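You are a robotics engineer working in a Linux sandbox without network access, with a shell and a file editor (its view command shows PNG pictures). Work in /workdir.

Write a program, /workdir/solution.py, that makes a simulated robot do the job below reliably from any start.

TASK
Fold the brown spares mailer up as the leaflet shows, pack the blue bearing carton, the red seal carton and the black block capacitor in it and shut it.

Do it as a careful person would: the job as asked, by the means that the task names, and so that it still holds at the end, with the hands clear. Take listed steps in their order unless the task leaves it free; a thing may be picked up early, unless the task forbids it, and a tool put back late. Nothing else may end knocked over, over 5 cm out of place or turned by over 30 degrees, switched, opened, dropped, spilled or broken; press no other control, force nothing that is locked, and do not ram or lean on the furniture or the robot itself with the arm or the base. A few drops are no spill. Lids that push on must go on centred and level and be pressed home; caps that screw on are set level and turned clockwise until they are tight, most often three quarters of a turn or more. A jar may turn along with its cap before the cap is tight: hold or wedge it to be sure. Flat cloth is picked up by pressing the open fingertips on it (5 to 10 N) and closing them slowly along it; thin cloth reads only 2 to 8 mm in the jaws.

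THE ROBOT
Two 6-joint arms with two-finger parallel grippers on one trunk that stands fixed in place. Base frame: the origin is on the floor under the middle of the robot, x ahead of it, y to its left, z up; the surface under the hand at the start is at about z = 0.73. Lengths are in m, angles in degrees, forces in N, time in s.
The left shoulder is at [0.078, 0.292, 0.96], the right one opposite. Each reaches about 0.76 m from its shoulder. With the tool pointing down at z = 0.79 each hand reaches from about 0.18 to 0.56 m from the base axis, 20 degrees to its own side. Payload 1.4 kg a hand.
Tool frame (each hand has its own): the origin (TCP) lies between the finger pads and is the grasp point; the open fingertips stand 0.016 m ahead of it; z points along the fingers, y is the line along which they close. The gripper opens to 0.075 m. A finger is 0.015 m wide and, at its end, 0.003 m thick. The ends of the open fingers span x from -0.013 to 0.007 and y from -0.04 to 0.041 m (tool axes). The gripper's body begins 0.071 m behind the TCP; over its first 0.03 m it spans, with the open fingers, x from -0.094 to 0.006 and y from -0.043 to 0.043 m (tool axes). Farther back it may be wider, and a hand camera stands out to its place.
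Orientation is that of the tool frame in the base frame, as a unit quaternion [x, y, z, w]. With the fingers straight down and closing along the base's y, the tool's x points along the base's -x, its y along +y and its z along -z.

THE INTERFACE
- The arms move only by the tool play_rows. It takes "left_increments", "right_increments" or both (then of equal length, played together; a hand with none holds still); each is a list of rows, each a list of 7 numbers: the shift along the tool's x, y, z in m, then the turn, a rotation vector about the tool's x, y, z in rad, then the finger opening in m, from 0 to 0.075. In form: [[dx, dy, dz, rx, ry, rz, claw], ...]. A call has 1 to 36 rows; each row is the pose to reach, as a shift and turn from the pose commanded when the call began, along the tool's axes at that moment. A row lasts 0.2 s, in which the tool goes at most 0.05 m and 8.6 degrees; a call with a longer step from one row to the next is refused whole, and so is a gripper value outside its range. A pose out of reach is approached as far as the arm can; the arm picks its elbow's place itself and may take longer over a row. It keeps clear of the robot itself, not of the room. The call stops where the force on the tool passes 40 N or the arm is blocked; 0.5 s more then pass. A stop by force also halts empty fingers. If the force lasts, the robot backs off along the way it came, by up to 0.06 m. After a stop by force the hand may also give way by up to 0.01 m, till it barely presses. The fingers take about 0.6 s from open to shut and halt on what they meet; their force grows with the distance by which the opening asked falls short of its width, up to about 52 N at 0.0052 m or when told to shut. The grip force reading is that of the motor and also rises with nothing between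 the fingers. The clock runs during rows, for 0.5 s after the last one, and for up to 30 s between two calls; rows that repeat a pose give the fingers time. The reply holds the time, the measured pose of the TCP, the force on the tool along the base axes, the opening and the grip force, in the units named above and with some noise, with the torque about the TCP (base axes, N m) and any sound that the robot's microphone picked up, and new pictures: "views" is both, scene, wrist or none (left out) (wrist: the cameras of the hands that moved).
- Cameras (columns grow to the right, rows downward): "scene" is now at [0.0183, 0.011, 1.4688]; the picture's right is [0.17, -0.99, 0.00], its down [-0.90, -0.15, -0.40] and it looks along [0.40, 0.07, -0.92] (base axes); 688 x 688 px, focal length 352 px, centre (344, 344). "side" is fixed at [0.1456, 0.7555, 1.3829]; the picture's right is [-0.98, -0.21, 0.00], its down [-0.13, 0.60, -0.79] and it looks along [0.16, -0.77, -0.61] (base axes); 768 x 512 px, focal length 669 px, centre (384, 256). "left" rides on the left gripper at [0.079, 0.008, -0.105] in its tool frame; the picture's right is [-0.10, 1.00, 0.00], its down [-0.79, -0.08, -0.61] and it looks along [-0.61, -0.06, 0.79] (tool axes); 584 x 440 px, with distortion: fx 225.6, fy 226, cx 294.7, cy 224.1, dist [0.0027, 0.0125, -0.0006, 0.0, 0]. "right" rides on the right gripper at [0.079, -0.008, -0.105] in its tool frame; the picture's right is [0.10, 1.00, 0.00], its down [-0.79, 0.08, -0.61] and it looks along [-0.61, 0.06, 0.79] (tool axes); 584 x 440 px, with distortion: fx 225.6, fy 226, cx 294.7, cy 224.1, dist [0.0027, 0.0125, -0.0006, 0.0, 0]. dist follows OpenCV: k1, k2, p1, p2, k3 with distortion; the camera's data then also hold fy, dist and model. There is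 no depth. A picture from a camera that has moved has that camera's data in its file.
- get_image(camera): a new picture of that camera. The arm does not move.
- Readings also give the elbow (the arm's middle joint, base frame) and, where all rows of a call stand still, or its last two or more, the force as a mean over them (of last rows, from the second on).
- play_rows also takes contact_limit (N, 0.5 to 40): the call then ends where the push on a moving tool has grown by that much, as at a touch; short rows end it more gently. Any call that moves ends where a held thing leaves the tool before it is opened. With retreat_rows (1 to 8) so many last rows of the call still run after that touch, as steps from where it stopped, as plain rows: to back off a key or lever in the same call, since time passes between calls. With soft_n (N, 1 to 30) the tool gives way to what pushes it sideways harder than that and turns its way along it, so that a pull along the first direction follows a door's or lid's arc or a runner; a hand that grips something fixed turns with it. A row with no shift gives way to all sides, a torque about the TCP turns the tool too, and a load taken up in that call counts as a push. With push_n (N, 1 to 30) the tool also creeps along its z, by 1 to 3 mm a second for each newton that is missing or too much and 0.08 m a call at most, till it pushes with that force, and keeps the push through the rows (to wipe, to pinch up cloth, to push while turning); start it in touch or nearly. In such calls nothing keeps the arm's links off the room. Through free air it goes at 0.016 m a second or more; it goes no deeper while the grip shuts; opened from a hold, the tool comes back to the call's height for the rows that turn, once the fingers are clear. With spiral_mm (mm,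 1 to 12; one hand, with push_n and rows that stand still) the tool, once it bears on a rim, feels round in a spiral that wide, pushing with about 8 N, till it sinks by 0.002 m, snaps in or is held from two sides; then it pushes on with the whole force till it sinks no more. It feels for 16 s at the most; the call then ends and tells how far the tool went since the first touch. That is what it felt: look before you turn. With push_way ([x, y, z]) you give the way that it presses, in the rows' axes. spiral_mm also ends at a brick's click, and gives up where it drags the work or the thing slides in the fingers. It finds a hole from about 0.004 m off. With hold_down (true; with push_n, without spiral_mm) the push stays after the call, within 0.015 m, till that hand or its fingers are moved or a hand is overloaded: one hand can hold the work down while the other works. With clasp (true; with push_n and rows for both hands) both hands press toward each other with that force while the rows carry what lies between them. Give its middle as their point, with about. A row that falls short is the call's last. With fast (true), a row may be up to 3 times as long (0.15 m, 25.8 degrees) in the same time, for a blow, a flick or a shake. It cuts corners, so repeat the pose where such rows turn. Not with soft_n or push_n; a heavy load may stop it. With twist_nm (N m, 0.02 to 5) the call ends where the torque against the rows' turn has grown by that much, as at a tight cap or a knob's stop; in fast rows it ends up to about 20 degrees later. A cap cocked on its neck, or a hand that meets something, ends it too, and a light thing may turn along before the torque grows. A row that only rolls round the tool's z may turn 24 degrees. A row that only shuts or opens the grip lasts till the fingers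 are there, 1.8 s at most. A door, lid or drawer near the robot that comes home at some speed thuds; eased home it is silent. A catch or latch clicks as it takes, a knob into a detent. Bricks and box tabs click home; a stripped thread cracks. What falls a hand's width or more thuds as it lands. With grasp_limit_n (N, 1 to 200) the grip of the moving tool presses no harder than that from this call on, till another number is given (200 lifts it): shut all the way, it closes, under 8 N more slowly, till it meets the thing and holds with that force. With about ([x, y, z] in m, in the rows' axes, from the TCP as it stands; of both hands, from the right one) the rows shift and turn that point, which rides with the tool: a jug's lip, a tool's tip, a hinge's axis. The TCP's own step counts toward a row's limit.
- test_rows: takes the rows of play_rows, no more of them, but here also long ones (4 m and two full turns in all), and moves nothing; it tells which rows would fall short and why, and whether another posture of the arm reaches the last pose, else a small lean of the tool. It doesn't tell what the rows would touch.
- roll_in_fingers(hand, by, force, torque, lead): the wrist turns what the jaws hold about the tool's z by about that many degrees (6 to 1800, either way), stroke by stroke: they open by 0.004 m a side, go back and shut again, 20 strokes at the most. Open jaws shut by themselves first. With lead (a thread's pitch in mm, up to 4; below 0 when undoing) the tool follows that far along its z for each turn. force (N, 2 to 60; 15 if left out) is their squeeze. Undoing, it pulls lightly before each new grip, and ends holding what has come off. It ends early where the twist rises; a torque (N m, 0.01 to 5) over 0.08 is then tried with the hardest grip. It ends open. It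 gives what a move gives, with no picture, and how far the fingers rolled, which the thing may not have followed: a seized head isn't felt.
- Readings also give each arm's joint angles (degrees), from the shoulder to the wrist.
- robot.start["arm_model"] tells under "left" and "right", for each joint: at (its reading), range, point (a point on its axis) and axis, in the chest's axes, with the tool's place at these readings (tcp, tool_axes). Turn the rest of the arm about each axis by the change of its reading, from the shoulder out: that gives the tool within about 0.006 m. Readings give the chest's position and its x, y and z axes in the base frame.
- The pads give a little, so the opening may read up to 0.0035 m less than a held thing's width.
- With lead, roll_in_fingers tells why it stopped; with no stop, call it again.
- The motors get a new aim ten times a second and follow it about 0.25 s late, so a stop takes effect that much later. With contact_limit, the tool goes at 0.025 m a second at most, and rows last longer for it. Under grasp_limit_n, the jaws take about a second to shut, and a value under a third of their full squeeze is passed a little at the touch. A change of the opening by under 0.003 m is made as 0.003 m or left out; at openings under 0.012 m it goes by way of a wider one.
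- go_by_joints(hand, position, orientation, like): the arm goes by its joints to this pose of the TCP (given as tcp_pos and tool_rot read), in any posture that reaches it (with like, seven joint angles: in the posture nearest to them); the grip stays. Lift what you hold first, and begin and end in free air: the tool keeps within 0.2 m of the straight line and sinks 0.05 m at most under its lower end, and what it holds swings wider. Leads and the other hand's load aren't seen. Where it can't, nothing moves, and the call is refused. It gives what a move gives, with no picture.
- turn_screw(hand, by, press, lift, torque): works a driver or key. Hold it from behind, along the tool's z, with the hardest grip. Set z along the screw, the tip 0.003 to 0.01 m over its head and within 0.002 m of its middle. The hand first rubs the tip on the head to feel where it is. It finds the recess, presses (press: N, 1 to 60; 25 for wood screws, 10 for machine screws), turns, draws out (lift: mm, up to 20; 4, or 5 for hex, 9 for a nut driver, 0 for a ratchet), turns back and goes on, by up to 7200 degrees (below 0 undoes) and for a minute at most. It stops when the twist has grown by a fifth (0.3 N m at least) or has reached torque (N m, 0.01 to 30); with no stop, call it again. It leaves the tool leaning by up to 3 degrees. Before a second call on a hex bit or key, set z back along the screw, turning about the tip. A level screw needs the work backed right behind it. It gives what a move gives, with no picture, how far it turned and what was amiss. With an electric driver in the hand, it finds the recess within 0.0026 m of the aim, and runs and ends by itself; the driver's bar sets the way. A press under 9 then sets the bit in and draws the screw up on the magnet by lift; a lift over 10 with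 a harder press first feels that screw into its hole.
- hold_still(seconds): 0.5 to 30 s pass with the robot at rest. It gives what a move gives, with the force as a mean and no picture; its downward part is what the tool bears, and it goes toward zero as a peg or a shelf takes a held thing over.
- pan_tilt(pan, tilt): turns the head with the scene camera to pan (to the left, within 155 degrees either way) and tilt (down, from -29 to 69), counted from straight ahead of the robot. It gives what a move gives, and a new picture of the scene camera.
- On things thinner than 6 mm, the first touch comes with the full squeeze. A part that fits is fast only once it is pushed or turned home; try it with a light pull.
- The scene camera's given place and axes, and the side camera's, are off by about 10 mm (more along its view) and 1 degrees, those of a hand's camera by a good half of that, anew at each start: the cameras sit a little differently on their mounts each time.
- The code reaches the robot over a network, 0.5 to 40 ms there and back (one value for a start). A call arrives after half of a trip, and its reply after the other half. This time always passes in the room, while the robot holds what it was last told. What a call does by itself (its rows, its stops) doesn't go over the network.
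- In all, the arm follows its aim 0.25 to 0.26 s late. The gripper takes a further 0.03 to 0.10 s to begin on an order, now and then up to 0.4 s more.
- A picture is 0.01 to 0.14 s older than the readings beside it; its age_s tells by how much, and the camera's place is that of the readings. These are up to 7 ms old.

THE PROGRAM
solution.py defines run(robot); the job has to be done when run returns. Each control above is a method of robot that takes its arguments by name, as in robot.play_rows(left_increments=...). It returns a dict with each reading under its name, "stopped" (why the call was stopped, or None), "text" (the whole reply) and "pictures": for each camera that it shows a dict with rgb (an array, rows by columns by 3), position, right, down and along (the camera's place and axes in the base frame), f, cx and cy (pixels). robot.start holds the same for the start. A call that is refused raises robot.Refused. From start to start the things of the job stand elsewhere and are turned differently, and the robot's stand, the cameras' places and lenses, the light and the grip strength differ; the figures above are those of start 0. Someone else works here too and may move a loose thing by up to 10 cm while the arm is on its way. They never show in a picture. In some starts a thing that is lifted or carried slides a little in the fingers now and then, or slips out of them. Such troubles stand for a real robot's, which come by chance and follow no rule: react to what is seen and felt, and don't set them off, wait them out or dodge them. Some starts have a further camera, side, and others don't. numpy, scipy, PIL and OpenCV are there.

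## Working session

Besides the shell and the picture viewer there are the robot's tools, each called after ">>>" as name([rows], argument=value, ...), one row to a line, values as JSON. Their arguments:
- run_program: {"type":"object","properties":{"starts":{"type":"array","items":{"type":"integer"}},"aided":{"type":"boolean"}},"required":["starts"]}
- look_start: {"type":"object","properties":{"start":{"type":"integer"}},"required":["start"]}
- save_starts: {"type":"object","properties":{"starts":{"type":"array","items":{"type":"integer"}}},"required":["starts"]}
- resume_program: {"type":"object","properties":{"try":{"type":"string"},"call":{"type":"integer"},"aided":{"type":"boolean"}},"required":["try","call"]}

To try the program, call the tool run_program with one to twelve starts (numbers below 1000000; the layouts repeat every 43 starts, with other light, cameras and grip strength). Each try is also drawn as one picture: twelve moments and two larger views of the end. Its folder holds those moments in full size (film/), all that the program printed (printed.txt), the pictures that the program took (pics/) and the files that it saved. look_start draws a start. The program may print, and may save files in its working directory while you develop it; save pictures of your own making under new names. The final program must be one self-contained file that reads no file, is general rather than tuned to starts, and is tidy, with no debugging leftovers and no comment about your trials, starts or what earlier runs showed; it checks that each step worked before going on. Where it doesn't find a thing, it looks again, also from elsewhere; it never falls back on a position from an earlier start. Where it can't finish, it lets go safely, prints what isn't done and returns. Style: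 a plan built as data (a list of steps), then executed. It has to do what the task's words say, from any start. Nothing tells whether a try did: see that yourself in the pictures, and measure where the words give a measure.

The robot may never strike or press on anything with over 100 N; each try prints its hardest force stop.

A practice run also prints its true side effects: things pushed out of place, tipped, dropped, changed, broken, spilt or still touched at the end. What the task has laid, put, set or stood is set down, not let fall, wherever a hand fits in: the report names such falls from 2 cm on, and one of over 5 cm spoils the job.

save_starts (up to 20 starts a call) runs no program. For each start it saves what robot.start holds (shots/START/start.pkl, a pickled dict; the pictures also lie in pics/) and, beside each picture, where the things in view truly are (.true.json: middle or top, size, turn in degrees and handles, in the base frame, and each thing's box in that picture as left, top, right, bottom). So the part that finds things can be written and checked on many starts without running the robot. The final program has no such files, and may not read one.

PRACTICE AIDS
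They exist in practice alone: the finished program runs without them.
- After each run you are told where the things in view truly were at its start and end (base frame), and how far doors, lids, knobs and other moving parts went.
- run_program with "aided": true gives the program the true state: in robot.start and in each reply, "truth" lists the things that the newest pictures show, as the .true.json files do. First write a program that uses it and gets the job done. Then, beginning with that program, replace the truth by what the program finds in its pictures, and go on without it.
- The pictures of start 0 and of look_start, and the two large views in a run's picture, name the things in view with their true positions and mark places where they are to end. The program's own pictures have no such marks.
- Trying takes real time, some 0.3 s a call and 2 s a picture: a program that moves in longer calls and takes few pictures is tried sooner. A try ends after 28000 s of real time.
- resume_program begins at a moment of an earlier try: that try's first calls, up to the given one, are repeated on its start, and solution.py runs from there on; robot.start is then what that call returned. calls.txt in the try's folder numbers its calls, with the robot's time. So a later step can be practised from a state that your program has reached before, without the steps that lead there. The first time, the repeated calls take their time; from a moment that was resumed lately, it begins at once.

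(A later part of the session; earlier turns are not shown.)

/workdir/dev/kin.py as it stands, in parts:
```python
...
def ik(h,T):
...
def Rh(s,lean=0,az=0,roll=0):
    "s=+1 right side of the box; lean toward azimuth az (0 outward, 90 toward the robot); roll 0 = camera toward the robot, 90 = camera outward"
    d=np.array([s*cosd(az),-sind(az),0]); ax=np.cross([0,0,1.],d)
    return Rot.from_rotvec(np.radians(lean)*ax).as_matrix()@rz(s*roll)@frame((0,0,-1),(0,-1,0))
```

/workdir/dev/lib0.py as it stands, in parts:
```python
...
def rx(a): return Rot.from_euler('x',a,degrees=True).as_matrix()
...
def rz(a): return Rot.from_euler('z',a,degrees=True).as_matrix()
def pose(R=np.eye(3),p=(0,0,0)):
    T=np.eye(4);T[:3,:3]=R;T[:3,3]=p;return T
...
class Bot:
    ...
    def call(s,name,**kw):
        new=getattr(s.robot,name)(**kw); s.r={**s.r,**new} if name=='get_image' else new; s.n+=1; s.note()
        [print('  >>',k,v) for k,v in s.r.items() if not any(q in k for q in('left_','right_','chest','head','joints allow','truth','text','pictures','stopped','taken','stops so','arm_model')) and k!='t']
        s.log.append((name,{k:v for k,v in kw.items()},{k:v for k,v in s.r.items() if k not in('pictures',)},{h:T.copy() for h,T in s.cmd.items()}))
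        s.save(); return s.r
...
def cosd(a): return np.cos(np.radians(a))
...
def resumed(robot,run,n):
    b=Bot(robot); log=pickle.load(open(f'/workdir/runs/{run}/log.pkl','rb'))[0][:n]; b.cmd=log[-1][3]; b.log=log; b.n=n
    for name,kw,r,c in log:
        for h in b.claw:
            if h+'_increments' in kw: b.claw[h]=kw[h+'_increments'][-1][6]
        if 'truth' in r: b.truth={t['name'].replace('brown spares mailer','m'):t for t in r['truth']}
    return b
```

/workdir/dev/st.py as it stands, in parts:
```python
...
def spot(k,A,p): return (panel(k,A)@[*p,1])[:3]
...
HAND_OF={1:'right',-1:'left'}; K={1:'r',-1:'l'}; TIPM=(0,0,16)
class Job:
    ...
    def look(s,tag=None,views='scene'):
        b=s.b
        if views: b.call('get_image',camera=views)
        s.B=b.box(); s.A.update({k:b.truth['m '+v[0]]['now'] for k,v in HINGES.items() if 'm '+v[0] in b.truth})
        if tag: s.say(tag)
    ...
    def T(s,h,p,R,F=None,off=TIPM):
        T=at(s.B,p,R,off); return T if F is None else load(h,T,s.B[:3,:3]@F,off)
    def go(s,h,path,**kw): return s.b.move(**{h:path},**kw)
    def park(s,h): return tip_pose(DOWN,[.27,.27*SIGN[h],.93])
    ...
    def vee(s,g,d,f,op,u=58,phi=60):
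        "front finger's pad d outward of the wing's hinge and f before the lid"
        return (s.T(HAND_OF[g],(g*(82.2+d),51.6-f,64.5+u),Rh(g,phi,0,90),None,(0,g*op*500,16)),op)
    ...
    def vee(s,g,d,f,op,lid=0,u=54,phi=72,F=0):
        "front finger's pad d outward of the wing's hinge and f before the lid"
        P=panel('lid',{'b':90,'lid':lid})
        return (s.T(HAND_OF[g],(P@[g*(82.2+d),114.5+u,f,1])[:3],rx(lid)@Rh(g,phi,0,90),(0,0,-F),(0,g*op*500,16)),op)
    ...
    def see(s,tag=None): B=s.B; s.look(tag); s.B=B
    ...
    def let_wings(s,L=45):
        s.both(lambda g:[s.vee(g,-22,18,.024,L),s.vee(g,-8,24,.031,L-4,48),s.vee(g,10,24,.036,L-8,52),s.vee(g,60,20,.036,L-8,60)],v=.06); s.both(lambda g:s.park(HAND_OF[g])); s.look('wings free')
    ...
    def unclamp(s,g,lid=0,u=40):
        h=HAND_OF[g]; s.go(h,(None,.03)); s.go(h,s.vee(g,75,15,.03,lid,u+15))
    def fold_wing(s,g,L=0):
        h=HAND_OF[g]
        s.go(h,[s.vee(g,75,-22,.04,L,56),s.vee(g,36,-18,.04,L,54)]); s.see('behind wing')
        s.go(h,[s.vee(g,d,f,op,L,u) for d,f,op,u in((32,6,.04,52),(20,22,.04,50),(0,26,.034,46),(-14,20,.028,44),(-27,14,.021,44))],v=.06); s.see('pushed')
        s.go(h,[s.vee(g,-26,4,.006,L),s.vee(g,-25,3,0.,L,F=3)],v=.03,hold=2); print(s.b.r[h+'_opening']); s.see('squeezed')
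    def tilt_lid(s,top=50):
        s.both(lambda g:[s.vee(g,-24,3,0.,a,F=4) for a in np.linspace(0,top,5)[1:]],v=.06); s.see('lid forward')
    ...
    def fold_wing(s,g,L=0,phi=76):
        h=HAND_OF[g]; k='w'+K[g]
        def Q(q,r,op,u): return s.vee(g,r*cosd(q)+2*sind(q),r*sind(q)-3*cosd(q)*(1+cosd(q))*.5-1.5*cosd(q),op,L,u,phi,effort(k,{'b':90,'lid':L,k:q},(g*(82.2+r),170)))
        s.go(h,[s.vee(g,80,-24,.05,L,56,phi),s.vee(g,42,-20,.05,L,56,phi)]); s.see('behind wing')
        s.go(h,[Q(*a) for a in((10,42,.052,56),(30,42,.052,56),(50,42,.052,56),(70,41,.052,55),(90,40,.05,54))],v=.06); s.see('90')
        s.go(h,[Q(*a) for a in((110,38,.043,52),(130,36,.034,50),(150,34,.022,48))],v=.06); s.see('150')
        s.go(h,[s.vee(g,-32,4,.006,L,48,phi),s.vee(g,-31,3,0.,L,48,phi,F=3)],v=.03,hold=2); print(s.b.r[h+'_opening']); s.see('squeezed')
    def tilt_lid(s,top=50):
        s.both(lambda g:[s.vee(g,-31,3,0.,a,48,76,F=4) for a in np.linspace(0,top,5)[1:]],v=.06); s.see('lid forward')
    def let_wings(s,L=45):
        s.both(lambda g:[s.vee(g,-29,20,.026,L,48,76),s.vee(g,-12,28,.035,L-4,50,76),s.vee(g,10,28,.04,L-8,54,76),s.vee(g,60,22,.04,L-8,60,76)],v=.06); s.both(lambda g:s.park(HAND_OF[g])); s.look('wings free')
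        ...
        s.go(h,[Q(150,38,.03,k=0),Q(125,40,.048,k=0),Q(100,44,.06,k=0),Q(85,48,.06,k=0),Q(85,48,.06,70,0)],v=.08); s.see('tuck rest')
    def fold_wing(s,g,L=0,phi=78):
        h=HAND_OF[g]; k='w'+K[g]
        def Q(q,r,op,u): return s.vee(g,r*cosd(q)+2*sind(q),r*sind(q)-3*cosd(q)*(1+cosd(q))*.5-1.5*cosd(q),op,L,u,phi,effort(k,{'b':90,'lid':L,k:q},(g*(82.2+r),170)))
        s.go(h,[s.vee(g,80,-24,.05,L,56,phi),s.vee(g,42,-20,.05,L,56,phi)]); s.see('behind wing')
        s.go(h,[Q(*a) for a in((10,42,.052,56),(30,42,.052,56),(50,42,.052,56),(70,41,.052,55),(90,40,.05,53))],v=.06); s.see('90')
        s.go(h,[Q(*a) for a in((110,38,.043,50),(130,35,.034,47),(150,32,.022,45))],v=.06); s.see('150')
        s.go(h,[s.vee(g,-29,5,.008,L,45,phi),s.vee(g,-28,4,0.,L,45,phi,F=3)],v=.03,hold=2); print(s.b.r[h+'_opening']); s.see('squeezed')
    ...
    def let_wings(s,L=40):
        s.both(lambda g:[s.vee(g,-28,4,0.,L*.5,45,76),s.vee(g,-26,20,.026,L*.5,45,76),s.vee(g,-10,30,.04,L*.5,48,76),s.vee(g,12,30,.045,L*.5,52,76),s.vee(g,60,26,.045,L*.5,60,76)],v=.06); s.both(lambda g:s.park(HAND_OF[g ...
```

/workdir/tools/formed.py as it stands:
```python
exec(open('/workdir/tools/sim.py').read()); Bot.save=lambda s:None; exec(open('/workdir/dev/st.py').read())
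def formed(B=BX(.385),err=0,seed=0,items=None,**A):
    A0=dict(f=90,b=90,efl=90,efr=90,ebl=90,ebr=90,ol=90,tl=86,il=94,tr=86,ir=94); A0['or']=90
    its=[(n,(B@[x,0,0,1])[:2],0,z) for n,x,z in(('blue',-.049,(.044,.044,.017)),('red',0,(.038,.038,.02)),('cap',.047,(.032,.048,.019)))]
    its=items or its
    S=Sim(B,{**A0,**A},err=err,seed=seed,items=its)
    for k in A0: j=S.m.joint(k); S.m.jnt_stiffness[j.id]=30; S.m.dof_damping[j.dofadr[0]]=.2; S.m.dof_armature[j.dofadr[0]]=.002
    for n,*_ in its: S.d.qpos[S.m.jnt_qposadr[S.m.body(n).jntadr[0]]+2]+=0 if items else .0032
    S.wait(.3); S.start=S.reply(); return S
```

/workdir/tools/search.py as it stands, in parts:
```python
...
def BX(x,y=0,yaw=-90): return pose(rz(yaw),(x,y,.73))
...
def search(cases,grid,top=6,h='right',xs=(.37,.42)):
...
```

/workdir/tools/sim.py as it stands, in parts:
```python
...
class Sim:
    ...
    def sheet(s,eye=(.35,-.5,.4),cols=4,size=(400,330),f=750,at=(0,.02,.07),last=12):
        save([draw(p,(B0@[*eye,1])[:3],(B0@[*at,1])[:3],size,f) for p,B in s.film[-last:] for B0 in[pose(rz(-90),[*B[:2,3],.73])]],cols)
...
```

>>> resume_program(try="044_start29", call=223, aided=true)

```text
start 29: the program ran to its end; ended at 448 s after 18 calls; force stops 0; side effects: pk mailer lid is still touched; pk mailer right dust is still touched; picture: runs/054_start29/film.png
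truly, at the start (base frame, m): brown spares mailer middle [0.42, -0.002, 0.731], turned -89.0 degrees; blue bearing carton middle [0.528, 0.243, 0.738], turned 72.0 degrees; brown spares mailer inside top [0.424, -0.002, 0.733], turned -89.0 degrees; red seal carton middle [0.53, 0.33, 0.74], turned -118.0 degrees; black block capacitor middle [0.648, -0.285, 0.739], turned 131.0 degrees; brown spares mailer right front ear middle [0.341, -0.116, 0.731], turned to -0.0 degrees (shut 90.0, open 0.0); brown spares mailer right wall top middle [0.424, -0.161, 0.731], turned to -0.0 degrees (shut 90.0, open 0.0); brown spares mailer right outer wall middle [0.423, -0.127, 0.731], turned to -0.0 degrees (shut 90.0, open 0.0); brown spares mailer right inner wall middle [0.425, -0.195, 0.731], turned to -0.0 degrees (shut 90.0, open 0.0); brown spares mailer right back ear middle [0.504, -0.112, 0.731], turned to 0.0 degrees (shut 90.0, open 0.0); brown spares mailer front wall middle [0.337, -0.004, 0.731], turned to 0.0 degrees (shut 90.0, open 0.0); brown spares mailer back wall middle [0.503, 0.001, 0.731], turned to -0.0 degrees (shut 90.0, open 0.0); brown spares mailer right lid wing middle [0.587, -0.102, 0.731], turned to 0.0 degrees (shut 90.0, open 0.0); large former block middle [0.42, 0.49, 0.736], turned -8.0 degrees; brown spares mailer left front ear middle [0.335, 0.109, 0.731], turned to -0.0 degrees (shut 90.0, open 0.0); brown spares mailer lid middle [0.584, 0.003, 0.731], turned to -0.0 degrees (shut 90.0, open 0.0)
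truly, at the end (base frame, m): brown spares mailer middle [0.386, 0.012, 0.732], turned -95.0 degrees; blue bearing carton middle [0.528, 0.243, 0.738], turned 72.0 degrees; brown spares mailer inside top [0.39, 0.011, 0.733], turned -95.0 degrees; red seal carton middle [0.53, 0.33, 0.74], turned -118.0 degrees; black block capacitor middle [0.648, -0.285, 0.739], turned 131.0 degrees; brown spares mailer right lid wing middle [0.424, -0.097, 0.844], turned to 1.0 degrees (shut 90.0, open 0.0); brown spares mailer right wall top middle [0.378, -0.078, 0.795], turned to 79.9 degrees (shut 90.0, open 0.0); brown spares mailer left lid wing middle [0.443, 0.112, 0.844], turned to -0.8 degrees (shut 90.0, open 0.0); brown spares mailer right inner wall middle [0.378, -0.074, 0.765], turned to 99.4 degrees (shut 90.0, open 0.0); brown spares mailer right outer wall middle [0.378, -0.081, 0.763], turned to 89.6 degrees (shut 90.0, open 0.0); brown spares mailer lid middle [0.434, 0.008, 0.844], turned to 2.3 degrees (shut 90.0, open 0.0); brown spares mailer back wall middle [0.437, 0.007, 0.763], turned to 90.7 degrees (shut 90.0, open 0.0); brown spares mailer tuck flap middle [0.404, 0.01, 0.886], turned to 104.4 degrees (shut 90.0, open 0.0); brown spares mailer left wall top middle [0.394, 0.102, 0.795], turned to 80.3 degrees (shut 90.0, open 0.0); brown spares mailer front wall middle [0.334, 0.016, 0.763], turned to 89.4 degrees (shut 90.0, open 0.0); brown spares mailer left outer wall middle [0.394, 0.105, 0.763], turned to 89.6 degrees (shut 90.0, open 0.0)
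truly, parts that move: brown spares mailer right front ear turns from 90 (shut) to 0 (open) degrees: -0 at the start, -0 to 89.5 on the way, 89.5 at the end; brown spares mailer right wall top turns from 90 (shut) to 0 (open) degrees: -0 at the start, -0 to 79.9 on the way, 79.9 at the end; brown spares mailer right outer wall turns from 90 (shut) to 0 (open) degrees: -0 at the start, -0 to 89.6 on the way, 89.6 at the end; brown spares mailer right inner wall turns from 90 (shut) to 0 (open) degrees: -0 at the start, -0 to 99.4 on the way, 99.4 at the end; brown spares mailer right back ear turns from 90 (shut) to 0 (open) degrees: 0 at the start, 0 to 0 on the way, 0 at the end; brown spares mailer front wall turns from 90 (shut) to 0 (open) degrees: 0 at the start, 0 to 89.4 on the way, 89.4 at the end; brown spares mailer back wall turns from 90 (shut) to 0 (open) degrees: -0 at the start, -0 to 90.7 on the way, 90.7 at the end; brown spares mailer right lid wing turns from 90 (shut) to 0 (open) degrees: 0 at the start, -0.6 to 3.8 on the way, 1 at the end
228 clamped lid=3 | 0.384 0.013 0.731 -95.0 0 | l[-246 -134  198][-1  0  1] r[71 50 91][0 0 4] 
  >> heard click
  >> heard click
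230 behind tuck lid=3 | 0.384 0.013 0.732 -95.0 0 | l[-39 100 205][0 2 0] r[71 49 91][-1  0  4] 
232 90 wr=4 lid=4 tuck=64 | 0.378 0.011 0.731 -92.0 0 | l[-38  50 179][-1  3  8] r[71 49 91][ 1 -1  4] 
234 150 lid=3 tuck=157 | 0.382 0.013 0.733 -95.0 1 | l[-41  51 136][ 0 -3  4] r[71 51 91][0 2 3] 
0.0076
236 squeezed lid=4 tuck=172 | 0.386 0.012 0.731 -94.0 0 | l[-37  44 133][-3  2  6] r[71 47 91][1 0 1] 
239 tuck rest tuck=104 | 0.386 0.012 0.731 -95.0 0 | l[-144   27  179][ 1 -2 -1] r[70 48 91][1 1 1] 
  >> left hand out of reach, approached as far as the arm can row 3 (row 3: joint 6 at its end (1 is at the shoulder); short by 0.02 m and 1.0 degrees)
STOP None [('left hand out of reach, approached as far as the arm can', 'row 3 (row 3: joint 6 at its end (1 is at the shoulder); short by 0.02 m and 1.0 degrees)')]
stopped
  >> left hand out of reach, approached as far as the arm can row 3 (row 3: joint 6 at its end (1 is at the shoulder); short by 0.02 m and 1.0 degrees)
241 abort tuck=104 | 0.386 0.012 0.732 -95.0 0 | l[-150   78  132][ 2 -1  1] r[70 48 91][0 0 4]
```

```bash
cd /workdir; cat > /tmp/s2.py <<'E'
exec(open('/workdir/tools/search.py').read()); exec(open('/workdir/dev/st.py').read())
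J=Job.__new__(Job)
for yaw in(-98,-90,-82):
  J.B=BX(.385,0,yaw)
  for phi in(66,72,78):
    print(yaw,phi,[tuple(ik('left',J.vee(-1,d,f,op,L,u,phi)[0])[0][3:].round().astype(int).tolist()) for d,f,op,L,u in((80,-24,.05,0,56),(42,-20,.05,0,56),(0,40,.05,0,54),(-28,4,0,0,45),(-28,4,0,40,45),(60,26,.045,20,60))])
E
python3 /tmp/s2.py
```

```text
-98 66 [(73, 25, -108), (58, 24, -96), (33, 24, -83), (23, 25, -74), (-42, 31, -76), (32, 23, -106)]
-98 72 [(82, 20, -117), (64, 18, -103), (33, 18, -85), (19, 19, -73), (-44, 23, -77), (42, 17, -117)]
-98 78 [(99, 15, -131), (76, 13, -114), (35, 12, -90), (13, 13, -72), (-47, 16, -76), (62, 12, -135)]
-90 66 [(49, 24, -94), (35, 24, -81), (10, 27, -65), (2, 29, -58), (-57, 40, -66), (6, 25, -86)]
-90 72 [(54, 18, -100), (34, 18, -83), (3, 21, -63), (-8, 23, -54), (-63, 32, -65), (9, 18, -91)]
-90 78 [(63, 13, -110), (34, 12, -86), (-8, 15, -58), (-22, 17, -46), (-70, 24, -62), (16, 11, -99)]
-82 66 [(27, 25, -78), (13, 27, -66), (-10, 32, -50), (-16, 34, -45), (-68, 50, -58), (-16, 29, -69)]
-82 72 [(25, 18, -80), (6, 20, -64), (-22, 26, -45), (-29, 29, -40), (-76, 42, -57), (-22, 22, -69)]
-82 78 [(24, 12, -82), (-5, 14, -59), (-38, 21, -37), (-45, 24, -32), (-85, 35, -54), (-29, 15, -67)]
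```

```bash
cd /workdir; python3 - <<'E'
s=open('dev/st.py').read()
i=s.rindex("    def fold_wing(s,g,L=0,phi=78):"); a,b=s[:i],s[i:]
b=b.replace("phi=78","phi=75").replace("s.vee(g,80,-24,.05,L,56,phi)","s.vee(g,75,-24,.05,L,56,64)").replace("s.vee(g,60,26,.045,L*.5,60,76)","s.vee(g,60,26,.045,L*.5,60,66)")
b+='''    def ridge(s,g,L,q,tilt,w=.044,up=0,F=0,x=15):
        c=spot('lid',{'b':90,'lid':L},(g*x,214,0)); bis=rx(L+q/2-90)@[0,0,1.]; d=(w*500-1.5/cosd((180-q)/2))/np.tan(np.radians((180-q)/2))
        return (s.T(HAND_OF[g],c-(d-up)*bis,rx(tilt)@Rh(g,10,0,90),(0,0,-F)),w)
    def shut(s,g,F=16):
        h=HAND_OF[g]; L=s.A['lid']+s.A['b']-90; q=s.A['tuck']
        s.go(h,[(s.T(h,(g*130,-20,215),Rh(g,10,0,90)),.044),s.ridge(g,L,q,0,up=55),s.ridge(g,L,q,-3,up=12)]); s.see('over ridge')
        for a,q,t,f in((35,108,0,2),(50,113,13,2),(58,115,22,3),(66,115,28,3)): s.go(h,s.ridge(g,a,q,t,F=f),v=.05); s.see(f'lid {a}')
        P=lambda L,u,tl,op,F:(s.T(h,spot('lid',{'b':90,'lid':L},(g*15,114.5+u,-1.5)),rx(tl)@Rh(g,10,0,90),(0,0,-F),(0,-g*(op*500+1.5),16)),op)
        s.go(h,[P(66,65,10,.06,3),P(68,66,0,.075,3)],v=.05); s.see('front finger clear')
        s.go(h,[P(78,72,0,.075,4),P(90,78,0,.075,6)],v=.04); s.see('down')
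        s.go(h,P(90,78,0,.075,F),v=.02,hold=3); s.see('pressed')
        s.go(h,[P(90,78,0,.075,0),(pose(p=(0,0,.06))@P(90,78,0,.075,0)[0],.075),s.park(h)]); s.look('off')
'''
open('dev/st.py','w').write(a+b)
E
cat > /tmp/t6.py <<'E'
exec(open('/workdir/tools/formed.py').read())
S=formed(lid=21,tuck=104,wl=100,wr=100); J=Job(Bot(S)); J.only=('lid','tuck','wl','wr')
J.shut(-1); S.sheet(last=16,eye=(.5,-.2,.25))
E
python3 /tmp/t6.py 2>&1 | cut -c1-300
```

```text
3 over ridge lid=22 tuck=104 wl=100 wr=100 | 0.386 0.001 0.731 -89 0 | l[-15  10 144][0 0 0] r[ 249 -110  220][1 1 1] 
5 lid 35 lid=36 tuck=109 wl=100 wr=100 | 0.386 0.002 0.731 -89 0 | l[-15  -7 117][-1  1  1] r[ 250 -110  220][ 0 -1  0] L.fm0|tuck:1 L.fp0|lid:2
7 lid 50 lid=52 tuck=111 wl=100 wr=100 | 0.386 0.005 0.731 -90 0 | l[-14 -18  99][-1  0  3] r[ 255 -106  220][0 0 0] L.fm0|tuck:1 L.fp0|lid:3
9 lid 58 lid=62 tuck=111 wl=100 wr=100 | 0.386 0.006 0.731 -90 0 | l[-15 -22  87][-1  1  3] r[ 256 -106  220][ 0 -1  1] L.fm0|tuck:1 L.fp0|lid:3
11 lid 66 lid=70 tuck=110 wl=100 wr=100 | 0.386 0.007 0.731 -89 0 | l[-15 -24  77][-2 -1  2] r[ 255 -110  220][1 1 1] L.fm0|tuck:1 L.fp0|lid:3
13 front finger clear lid=64 tuck=105 wl=100 wr=100 | 0.376 0.005 0.731 -88 0 | l[-12 -35  90][0 1 1] r[ 251 -105  220][ 0 -1  1] L.fm0|tuck:1 L.fp0|lid:4
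15 down lid=89 tuck=104 wl=94 wr=100 | 0.367 0.01 0.731 -88 0 | l[-12 -43  66][-1  0  3] r[257 -96 220][0 0 0] L.fp0|lid:17
17 pressed lid=94 tuck=107 wl=99 wr=100 | 0.36 0.017 0.731 -88 0 | l[-11 -43  62][-4  3  8] r[264 -89 220][ 0 -1  0] L.fp0|lid:9
19 off lid=51 tuck=104 wl=100 wr=100 | 0.361 0.015 0.731 -87 0 | l[-259  -77  200][-1  0  0] r[260 -95 220][-1  1  1] L.fp0|lid:8
```

```bash
cd /workdir; sed -i 's/s.go(h,\[P(66,65,10,.06,3),P(68,66,0,.075,3)\],v=.05)/s.go(h,[P(70,66,12,.052,3),P(75,66,2,.07,4)],v=.05)/; s/s.go(h,\[P(78,72,0,.075,4),P(90,78,0,.075,6)\],v=.04)/s.go(h,[P(82,68,0,.075,4),P(90,72,0,.075,6)],v=.04)/; s/P(90,78,0/P(90,72,0/g' dev/st.py; cat > dev/e31.py <<'E'
def run(robot):
    b=resumed(robot,'054_start29',239); b.strict=True; J=Job(b); J.only=('lid','tuck','wl','wr')
    def need(c):
        if not c: raise SystemExit('check')
    try:
        J.B=pose(rz(-90),(.385,0,.73)); J.go('right',J.vee(1,-12,1.5,0.,0,26,72,F=4)); J.look('squared')
        J.fold_wing(-1); need(b.r['left_opening']>.001); J.unclamp(1); J.fold_wing(1); need(b.r['right_opening']>.001); J.tilt_lid(); J.let_wings(); J.shut(-1); b.call('hold_still',seconds=10); J.look('later')
    except SystemExit as e: print(e); J.look('abort')
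E
cat dev/lib0.py dev/kin.py dev/st.py dev/e31.py > solution.py
```

```text
(no output)
```

>>> resume_program(try="054_start29", call=239, aided=true)

```text
start 29: the program ran to its end; ended at 504 s after 46 calls; force stops 0; side effects: none; picture: runs/055_start29/film.png
truly, at the start (base frame, m): brown spares mailer middle [0.42, -0.002, 0.731], turned -89.0 degrees; blue bearing carton middle [0.528, 0.243, 0.738], turned 72.0 degrees; brown spares mailer inside top [0.424, -0.002, 0.733], turned -89.0 degrees; red seal carton middle [0.53, 0.33, 0.74], turned -118.0 degrees; black block capacitor middle [0.648, -0.285, 0.739], turned 131.0 degrees; brown spares mailer right front ear middle [0.341, -0.116, 0.731], turned to -0.0 degrees (shut 90.0, open 0.0); brown spares mailer right wall top middle [0.424, -0.161, 0.731], turned to -0.0 degrees (shut 90.0, open 0.0); brown spares mailer right outer wall middle [0.423, -0.127, 0.731], turned to -0.0 degrees (shut 90.0, open 0.0); brown spares mailer right inner wall middle [0.425, -0.195, 0.731], turned to -0.0 degrees (shut 90.0, open 0.0); brown spares mailer right back ear middle [0.504, -0.112, 0.731], turned to 0.0 degrees (shut 90.0, open 0.0); brown spares mailer front wall middle [0.337, -0.004, 0.731], turned to 0.0 degrees (shut 90.0, open 0.0); brown spares mailer back wall middle [0.503, 0.001, 0.731], turned to -0.0 degrees (shut 90.0, open 0.0); brown spares mailer right lid wing middle [0.587, -0.102, 0.731], turned to 0.0 degrees (shut 90.0, open 0.0); large former block middle [0.42, 0.49, 0.736], turned -8.0 degrees; brown spares mailer left front ear middle [0.335, 0.109, 0.731], turned to -0.0 degrees (shut 90.0, open 0.0); brown spares mailer lid middle [0.584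, 0.003, 0.731], turned to -0.0 degrees (shut 90.0, open 0.0)
truly, at the end (base frame, m): brown spares mailer middle [0.431, -0.003, 0.731], turned -102.0 degrees; blue bearing carton middle [0.528, 0.243, 0.738], turned 72.0 degrees; brown spares mailer inside top [0.435, -0.004, 0.733], turned -102.0 degrees; red seal carton middle [0.53, 0.33, 0.74], turned -118.0 degrees; black block capacitor middle [0.648, -0.285, 0.739], turned 131.0 degrees; brown spares mailer right lid wing middle [0.427, -0.082, 0.834], turned to 99.1 degrees (shut 90.0, open 0.0); brown spares mailer right wall top middle [0.412, -0.091, 0.795], turned to 80.0 degrees (shut 90.0, open 0.0); brown spares mailer right outer wall middle [0.412, -0.094, 0.763], turned to 89.6 degrees (shut 90.0, open 0.0); brown spares mailer right inner wall middle [0.413, -0.087, 0.765], turned to 99.3 degrees (shut 90.0, open 0.0); brown spares mailer left front ear middle [0.421, 0.091, 0.762], turned to 89.5 degrees (shut 90.0, open 0.0); brown spares mailer left lid wing middle [0.46, 0.069, 0.834], turned to 103.2 degrees (shut 90.0, open 0.0); brown spares mailer left wall top middle [0.45, 0.085, 0.795], turned to 80.4 degrees (shut 90.0, open 0.0); brown spares mailer left outer wall middle [0.451, 0.088, 0.763], turned to 89.6 degrees (shut 90.0, open 0.0); brown spares mailer left inner wall middle [0.449, 0.082, 0.765], turned to 98.8 degrees (shut 90.0, open 0.0); brown spares mailer tuck flap middle [0.426, -0.002, 0.873], turned to 104.4 degrees (shut 90.0, open 0.0); brown spares mailer front wall middle [0.38, 0.008, 0.763], turned to 89.5 degrees (shut 90.0, open 0.0)
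truly, parts that move: brown spares mailer right front ear turns from 90 (shut) to 0 (open) degrees: -0 at the start, -0 to 89.5 on the way, 89.5 at the end; brown spares mailer right wall top turns from 90 (shut) to 0 (open) degrees: -0 at the start, -0 to 80 on the way, 80 at the end; brown spares mailer right outer wall turns from 90 (shut) to 0 (open) degrees: -0 at the start, -0 to 89.6 on the way, 89.6 at the end; brown spares mailer right inner wall turns from 90 (shut) to 0 (open) degrees: -0 at the start, -0 to 99.4 on the way, 99.3 at the end; brown spares mailer right back ear turns from 90 (shut) to 0 (open) degrees: 0 at the start, 0 to 0 on the way, 0 at the end; brown spares mailer front wall turns from 90 (shut) to 0 (open) degrees: 0 at the start, 0 to 89.5 on the way, 89.5 at the end; brown spares mailer back wall turns from 90 (shut) to 0 (open) degrees: -0 at the start, -0 to 91 on the way, 91 at the end; brown spares mailer right lid wing turns from 90 (shut) to 0 (open) degrees: 0 at the start, -1.5 to 172 on the way, 99.1 at the end
242 squared tuck=104 | 0.383 0.003 0.732 -91.0 1 | l[-151   41  179][0 0 0] r[71 50 91][-1 -2  3] 
244 behind wing tuck=104 | 0.383 0.002 0.732 -91.0 0 | l[-126   97  119][-1  0  1] r[71 50 91][-2 -1  3] 
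246 90 tuck=104 wl=87 | 0.381 0.001 0.732 -90.0 0 | l[-85  40 118][-3  2 -1] r[70 50 91][ 0 -2  4] 
248 150 tuck=104 wl=157 | 0.384 0.002 0.732 -91.0 1 | l[-56  51 113][-1 -3  0] r[71 50 91][1 1 4] 
0.0056
250 squeezed lid=4 tuck=104 wl=172 | 0.387 -0.001 0.732 -90.0 0 | l[-57  46 111][-2  2  6] r[69 48 92][2 0 2] 
254 behind wing lid=4 tuck=104 wl=172 | 0.388 -0.001 0.731 -89.0 0 | l[-56  45 111][0 0 5] r[124  86 122][1 2 0] 
256 90 lid=5 tuck=104 wl=172 wr=96 | 0.386 -0.001 0.732 -90.0 0 | l[-56  45 111][-2  0  4] r[ 82  34 120][ 2  1 -1] 
258 150 lid=5 tuck=104 wl=172 wr=162 | 0.389 -0.002 0.732 -88.0 0 | l[-56  45 111][0 1 5] r[ 54  43 113][ 1 -2  0] 
0.0063
260 squeezed lid=4 tuck=104 wl=172 wr=172 | 0.39 0.0 0.731 -89.0 0 | l[-56  44 111][-4  1  5] r[ 53  41 112][5 0 4] 
262 lid forward lid=41 tuck=104 wl=172 wr=172 | 0.387 0.002 0.731 -90.0 0 | l[-56  17  95][-5  1  5] r[53 15 99][ 4 -2  5] 
265 wings free lid=41 tuck=104 wl=103 wr=99 | 0.391 0.001 0.731 -91.0 0 | l[-266 -126  199][ 0  0 -1] r[ 270 -118  201][-1 -1  0] 
267 over ridge lid=19 tuck=113 wl=103 wr=99 | 0.421 -0.002 0.731 -101.0 0 | l[-11 -48 125][-1 -2  1] r[290 -99 201][0 0 0] 
269 lid 35 lid=21 tuck=115 wl=103 wr=99 | 0.43 -0.003 0.731 -102.0 0 | l[-11 -52 117][0 0 2] r[ 292 -103  201][0 0 0] 
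271 lid 50 lid=18 tuck=104 wl=103 wr=99 | 0.431 -0.003 0.731 -102.0 0 | l[ -8 -61  97][1 2 0] r[ 293 -104  201][ 0  0 -1] 
273 lid 58 lid=18 tuck=104 wl=103 wr=99 | 0.431 -0.003 0.731 -102.0 0 | l[ -7 -67  84][0 0 0] r[ 293 -104  201][ 1  0 -1] 
275 lid 66 lid=18 tuck=104 wl=103 wr=99 | 0.431 -0.003 0.731 -102.0 0 | l[ -7 -71  73][0 0 0] r[ 293 -104  201][ 0 -1  0] 
277 front finger clear lid=18 tuck=104 wl=103 wr=99 | 0.431 -0.003 0.731 -102.0 0 | l[ -1 -94  78][0 0 0] r[ 293 -104  201][ 0 -1  1] 
279 down lid=18 tuck=104 wl=103 wr=99 | 0.431 -0.003 0.731 -102.0 0 | l[   0 -106   62][0 1 1] r[ 293 -104  201][0 0 0] 
281 pressed lid=18 tuck=104 wl=103 wr=99 | 0.431 -0.003 0.731 -102.0 0 | l[  -1 -116   57][-1 -1  0] r[ 293 -104  201][-1 -1  1] 
283 off lid=18 tuck=104 wl=103 wr=99 | 0.431 -0.003 0.731 -102.0 0 | l[-233 -214  198][0 1 0] r[ 293 -104  201][-1  0  1] 
285 later lid=18 tuck=104 wl=103 wr=99 | 0.431 -0.003 0.731 -102.0 0 | l[-233 -215  198][ 0  0 -1] r[ 293 -104  201][-1 -1  1]
```

```bash
cd /workdir; cat > dev/e32.py <<'E'
def run(robot):
    b=resumed(robot,'055_start29',265); b.strict=True; J=Job(b); J.only=('lid','tuck','wl','wr')
    try:
        J.A.update(lid=19,b=90); J.shut(-1); b.call('hold_still',seconds=10); J.look('later')
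    except SystemExit as e: print(e); J.look('abort')
E
cat dev/lib0.py dev/kin.py dev/st.py dev/e32.py > solution.py
```

```text
(no output)
```

>>> resume_program(try="055_start29", call=265, aided=true)

```text
start 29: the program ran to its end; ended at 505 s after 21 calls; force stops 0; side effects: none; picture: runs/056_start29/film.png
truly, at the start (base frame, m): brown spares mailer middle [0.42, -0.002, 0.731], turned -89.0 degrees; blue bearing carton middle [0.528, 0.243, 0.738], turned 72.0 degrees; brown spares mailer inside top [0.424, -0.002, 0.733], turned -89.0 degrees; red seal carton middle [0.53, 0.33, 0.74], turned -118.0 degrees; black block capacitor middle [0.648, -0.285, 0.739], turned 131.0 degrees; brown spares mailer right front ear middle [0.341, -0.116, 0.731], turned to -0.0 degrees (shut 90.0, open 0.0); brown spares mailer right wall top middle [0.424, -0.161, 0.731], turned to -0.0 degrees (shut 90.0, open 0.0); brown spares mailer right outer wall middle [0.423, -0.127, 0.731], turned to -0.0 degrees (shut 90.0, open 0.0); brown spares mailer right inner wall middle [0.425, -0.195, 0.731], turned to -0.0 degrees (shut 90.0, open 0.0); brown spares mailer right back ear middle [0.504, -0.112, 0.731], turned to 0.0 degrees (shut 90.0, open 0.0); brown spares mailer front wall middle [0.337, -0.004, 0.731], turned to 0.0 degrees (shut 90.0, open 0.0); brown spares mailer back wall middle [0.503, 0.001, 0.731], turned to -0.0 degrees (shut 90.0, open 0.0); brown spares mailer right lid wing middle [0.587, -0.102, 0.731], turned to 0.0 degrees (shut 90.0, open 0.0); large former block middle [0.42, 0.49, 0.736], turned -8.0 degrees; brown spares mailer left front ear middle [0.335, 0.109, 0.731], turned to -0.0 degrees (shut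 90.0, open 0.0); brown spares mailer lid middle [0.584, 0.003, 0.731], turned to -0.0 degrees (shut 90.0, open 0.0)
truly, at the end (base frame, m): brown spares mailer middle [0.373, 0.001, 0.731], turned -89.0 degrees; blue bearing carton middle [0.528, 0.243, 0.738], turned 72.0 degrees; brown spares mailer inside top [0.377, 0.001, 0.733], turned -89.0 degrees; red seal carton middle [0.53, 0.33, 0.74], turned -118.0 degrees; black block capacitor middle [0.648, -0.285, 0.739], turned 131.0 degrees; brown spares mailer left wall top middle [0.371, 0.091, 0.795], turned to 80.4 degrees (shut 90.0, open 0.0); brown spares mailer left lid wing middle [0.368, 0.078, 0.807], turned to 103.1 degrees (shut 90.0, open 0.0); brown spares mailer right wall top middle [0.375, -0.089, 0.795], turned to 79.9 degrees (shut 90.0, open 0.0); brown spares mailer right lid wing middle [0.371, -0.077, 0.807], turned to 99.1 degrees (shut 90.0, open 0.0); brown spares mailer right front ear middle [0.346, -0.09, 0.762], turned to 89.5 degrees (shut 90.0, open 0.0); brown spares mailer left outer wall middle [0.371, 0.095, 0.763], turned to 89.6 degrees (shut 90.0, open 0.0); brown spares mailer left inner wall middle [0.371, 0.088, 0.765], turned to 98.8 degrees (shut 90.0, open 0.0); brown spares mailer right outer wall middle [0.375, -0.092, 0.763], turned to 89.6 degrees (shut 90.0, open 0.0); brown spares mailer right inner wall middle [0.375, -0.085, 0.765], turned to 99.3 degrees (shut 90.0, open 0.0); brown spares mailer right back ear middle [0.403, -0.088, 0.761], turned to 89.5 degrees (shut 90.0, open 0.0); brown spares mailer tuck flap middle [0.333, 0.0, 0.829], turned to 103.9 degrees (shut 90.0, open 0.0)
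truly, parts that move: brown spares mailer right front ear turns from 90 (shut) to 0 (open) degrees: -0 at the start, -0 to 89.5 on the way, 89.5 at the end; brown spares mailer right wall top turns from 90 (shut) to 0 (open) degrees: -0 at the start, -0 to 79.9 on the way, 79.9 at the end; brown spares mailer right outer wall turns from 90 (shut) to 0 (open) degrees: -0 at the start, -0 to 89.6 on the way, 89.6 at the end; brown spares mailer right inner wall turns from 90 (shut) to 0 (open) degrees: -0 at the start, -0 to 99.4 on the way, 99.3 at the end; brown spares mailer right back ear turns from 90 (shut) to 0 (open) degrees: 0 at the start, 0 to 89.5 on the way, 89.5 at the end; brown spares mailer front wall turns from 90 (shut) to 0 (open) degrees: 0 at the start, 0 to 89.5 on the way, 89.5 at the end; brown spares mailer back wall turns from 90 (shut) to 0 (open) degrees: -0 at the start, -0 to 91.2 on the way, 91.2 at the end; brown spares mailer right lid wing turns from 90 (shut) to 0 (open) degrees: 0 at the start, -1.5 to 172 on the way, 99.1 at the end
268 over ridge tuck=104 wl=103 wr=99 lid=17 | 0.391 0.001 0.731 -91.0 0 | l[-16  14 146][0 0 1] r[ 271 -118  201][ 0 -1  0] 
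270 lid 35 tuck=115 wl=103 wr=99 lid=32 | 0.391 0.001 0.731 -91.0 0 | l[-15  -5 117][0 1 2] r[ 271 -118  201][0 0 1] 
272 lid 50 tuck=115 wl=103 wr=99 lid=46 | 0.391 0.001 0.731 -91.0 0 | l[-17 -14 101][0 0 6] r[ 271 -118  201][ 1  0 -1] 
274 lid 58 tuck=115 wl=103 wr=99 lid=58 | 0.391 0.001 0.731 -91.0 0 | l[-17 -20  88][0 0 5] r[ 271 -118  201][-1 -1  0] 
276 lid 66 tuck=115 wl=103 wr=99 lid=66 | 0.391 0.001 0.731 -91.0 0 | l[-16 -23  78][0 0 3] r[ 271 -118  201][0 0 0] 
278 front finger clear tuck=104 wl=103 wr=99 lid=69 | 0.384 0.0 0.731 -90.0 0 | l[-16 -35  81][1 2 3] r[ 268 -116  201][0 0 0] 
280 down tuck=103 wl=103 wr=99 lid=90 | 0.377 0.001 0.731 -89.0 0 | l[-16 -41  65][-1  2  3] r[ 267 -113  201][ 0  1 -1] 
282 pressed tuck=103 wl=103 wr=99 lid=92 | 0.375 0.001 0.731 -89.0 0 | l[-18 -42  62][-1  1 10] r[ 267 -111  201][ 0  0 -1] 
284 off tuck=104 wl=103 wr=99 lid=92 | 0.373 0.001 0.731 -89.0 0 | l[-270  -99  198][0 0 0] r[ 267 -109  201][0 0 0] 
286 later tuck=104 wl=103 wr=99 lid=92 | 0.373 0.001 0.731 -89.0 0 | l[-270  -99  198][0 0 0] r[ 267 -109  201][ 0 -1 -1]
```

```bash
cd /workdir; ls; ls runs | tail -8; wc -l dev/*.py tools/*.py; ls runs/056_start29 runs/056_start29/pics; cat runs/056_start29/printed.txt | head -80
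```

```text
dev
pics
runs
shots
solution.py
start0
tools
049_start29
050_start29
051_start29
052_start29
053_start29
054_start29
055_start29
056_start29
    17 dev/e1.py
    31 dev/e10.py
    31 dev/e11.py
    21 dev/e12.py
    34 dev/e13.py
    27 dev/e14.py
    19 dev/e15.py
     7 dev/e16.py
     7 dev/e17.py
     8 dev/e18.py
     5 dev/e19.py
    22 dev/e2.py
     9 dev/e20.py
    15 dev/e21.py
     5 dev/e22.py
     7 dev/e23.py
     6 dev/e24.py
     5 dev/e25.py
     7 dev/e26.py
     6 dev/e27.py
     8 dev/e28.py
    14 dev/e29.py
    29 dev/e3.py
     7 dev/e30.py
     8 dev/e31.py
     5 dev/e32.py
    41 dev/e4.py
    14 dev/e5.py
    42 dev/e6.py
    37 dev/e7.py
    36 dev/e8.py
    41 dev/e9.py
    44 dev/kin.py
    84 dev/lib0.py
   473 dev/st.py
     9 tools/formed.py
   128 tools/geo.py
    30 tools/search.py
    13 tools/sheet.py
   115 tools/sim.py
    16 tools/tr.py
  1483 total
runs/056_start29:
calls.txt
film
film.png
log.pkl
pics
printed.txt
solution.py

runs/056_start29/pics:
320_scene.json
320_scene.png
321_scene.json
321_scene.png
323_scene.json
323_scene.png
325_scene.json
325_scene.png
327_scene.json
327_scene.png
329_scene.json
329_scene.png
331_scene.json
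331_scene.png
333_scene.json
333_scene.png
335_scene.json
335_scene.png
337_scene.json
337_scene.png
339_scene.json
339_scene.png
341_scene.json
341_scene.png
268 over ridge tuck=104 wl=103 wr=99 lid=17 | 0.391 0.001 0.731 -91.0 0 | l[-16  14 146][0 0 1] r[ 271 -118  201][ 0 -1  0] 
270 lid 35 tuck=115 wl=103 wr=99 lid=32 | 0.391 0.001 0.731 -91.0 0 | l[-15  -5 117][0 1 2] r[ 271 -118  201][0 0 1] 
272 lid 50 tuck=115 wl=103 wr=99 lid=46 | 0.391 0.001 0.731 -91.0 0 | l[-17 -14 101][0 0 6] r[ 271 -118  201][ 1  0 -1] 
274 lid 58 tuck=115 wl=103 wr=99 lid=58 | 0.391 0.001 0.731 -91.0 0 | l[-17 -20  88][0 0 5] r[ 271 -118  201][-1 -1  0] 
276 lid 66 tuck=115 wl=103 wr=99 lid=66 | 0.391 0.001 0.731 -91.0 0 | l[-16 -23  78][0 0 3] r[ 271 -118  201][0 0 0] 
278 front finger clear tuck=104 wl=103 wr=99 lid=69 | 0.384 0.0 0.731 -90.0 0 | l[-16 -35  81][1 2 3] r[ 268 -116  201][0 0 0] 
280 down tuck=103 wl=103 wr=99 lid=90 | 0.377 0.001 0.731 -89.0 0 | l[-16 -41  65][-1  2  3] r[ 267 -113  201][ 0  1 -1] 
282 pressed tuck=103 wl=103 wr=99 lid=92 | 0.375 0.001 0.731 -89.0 0 | l[-18 -42  62][-1  1 10] r[ 267 -111  201][ 0  0 -1] 
284 off tuck=104 wl=103 wr=99 lid=92 | 0.373 0.001 0.731 -89.0 0 | l[-270  -99  198][0 0 0] r[ 267 -109  201][0 0 0] 
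286 later tuck=104 wl=103 wr=99 lid=92 | 0.373 0.001 0.731 -89.0 0 | l[-270  -99  198][0 0 0] r[ 267 -109  201][ 0 -1 -1] 
```

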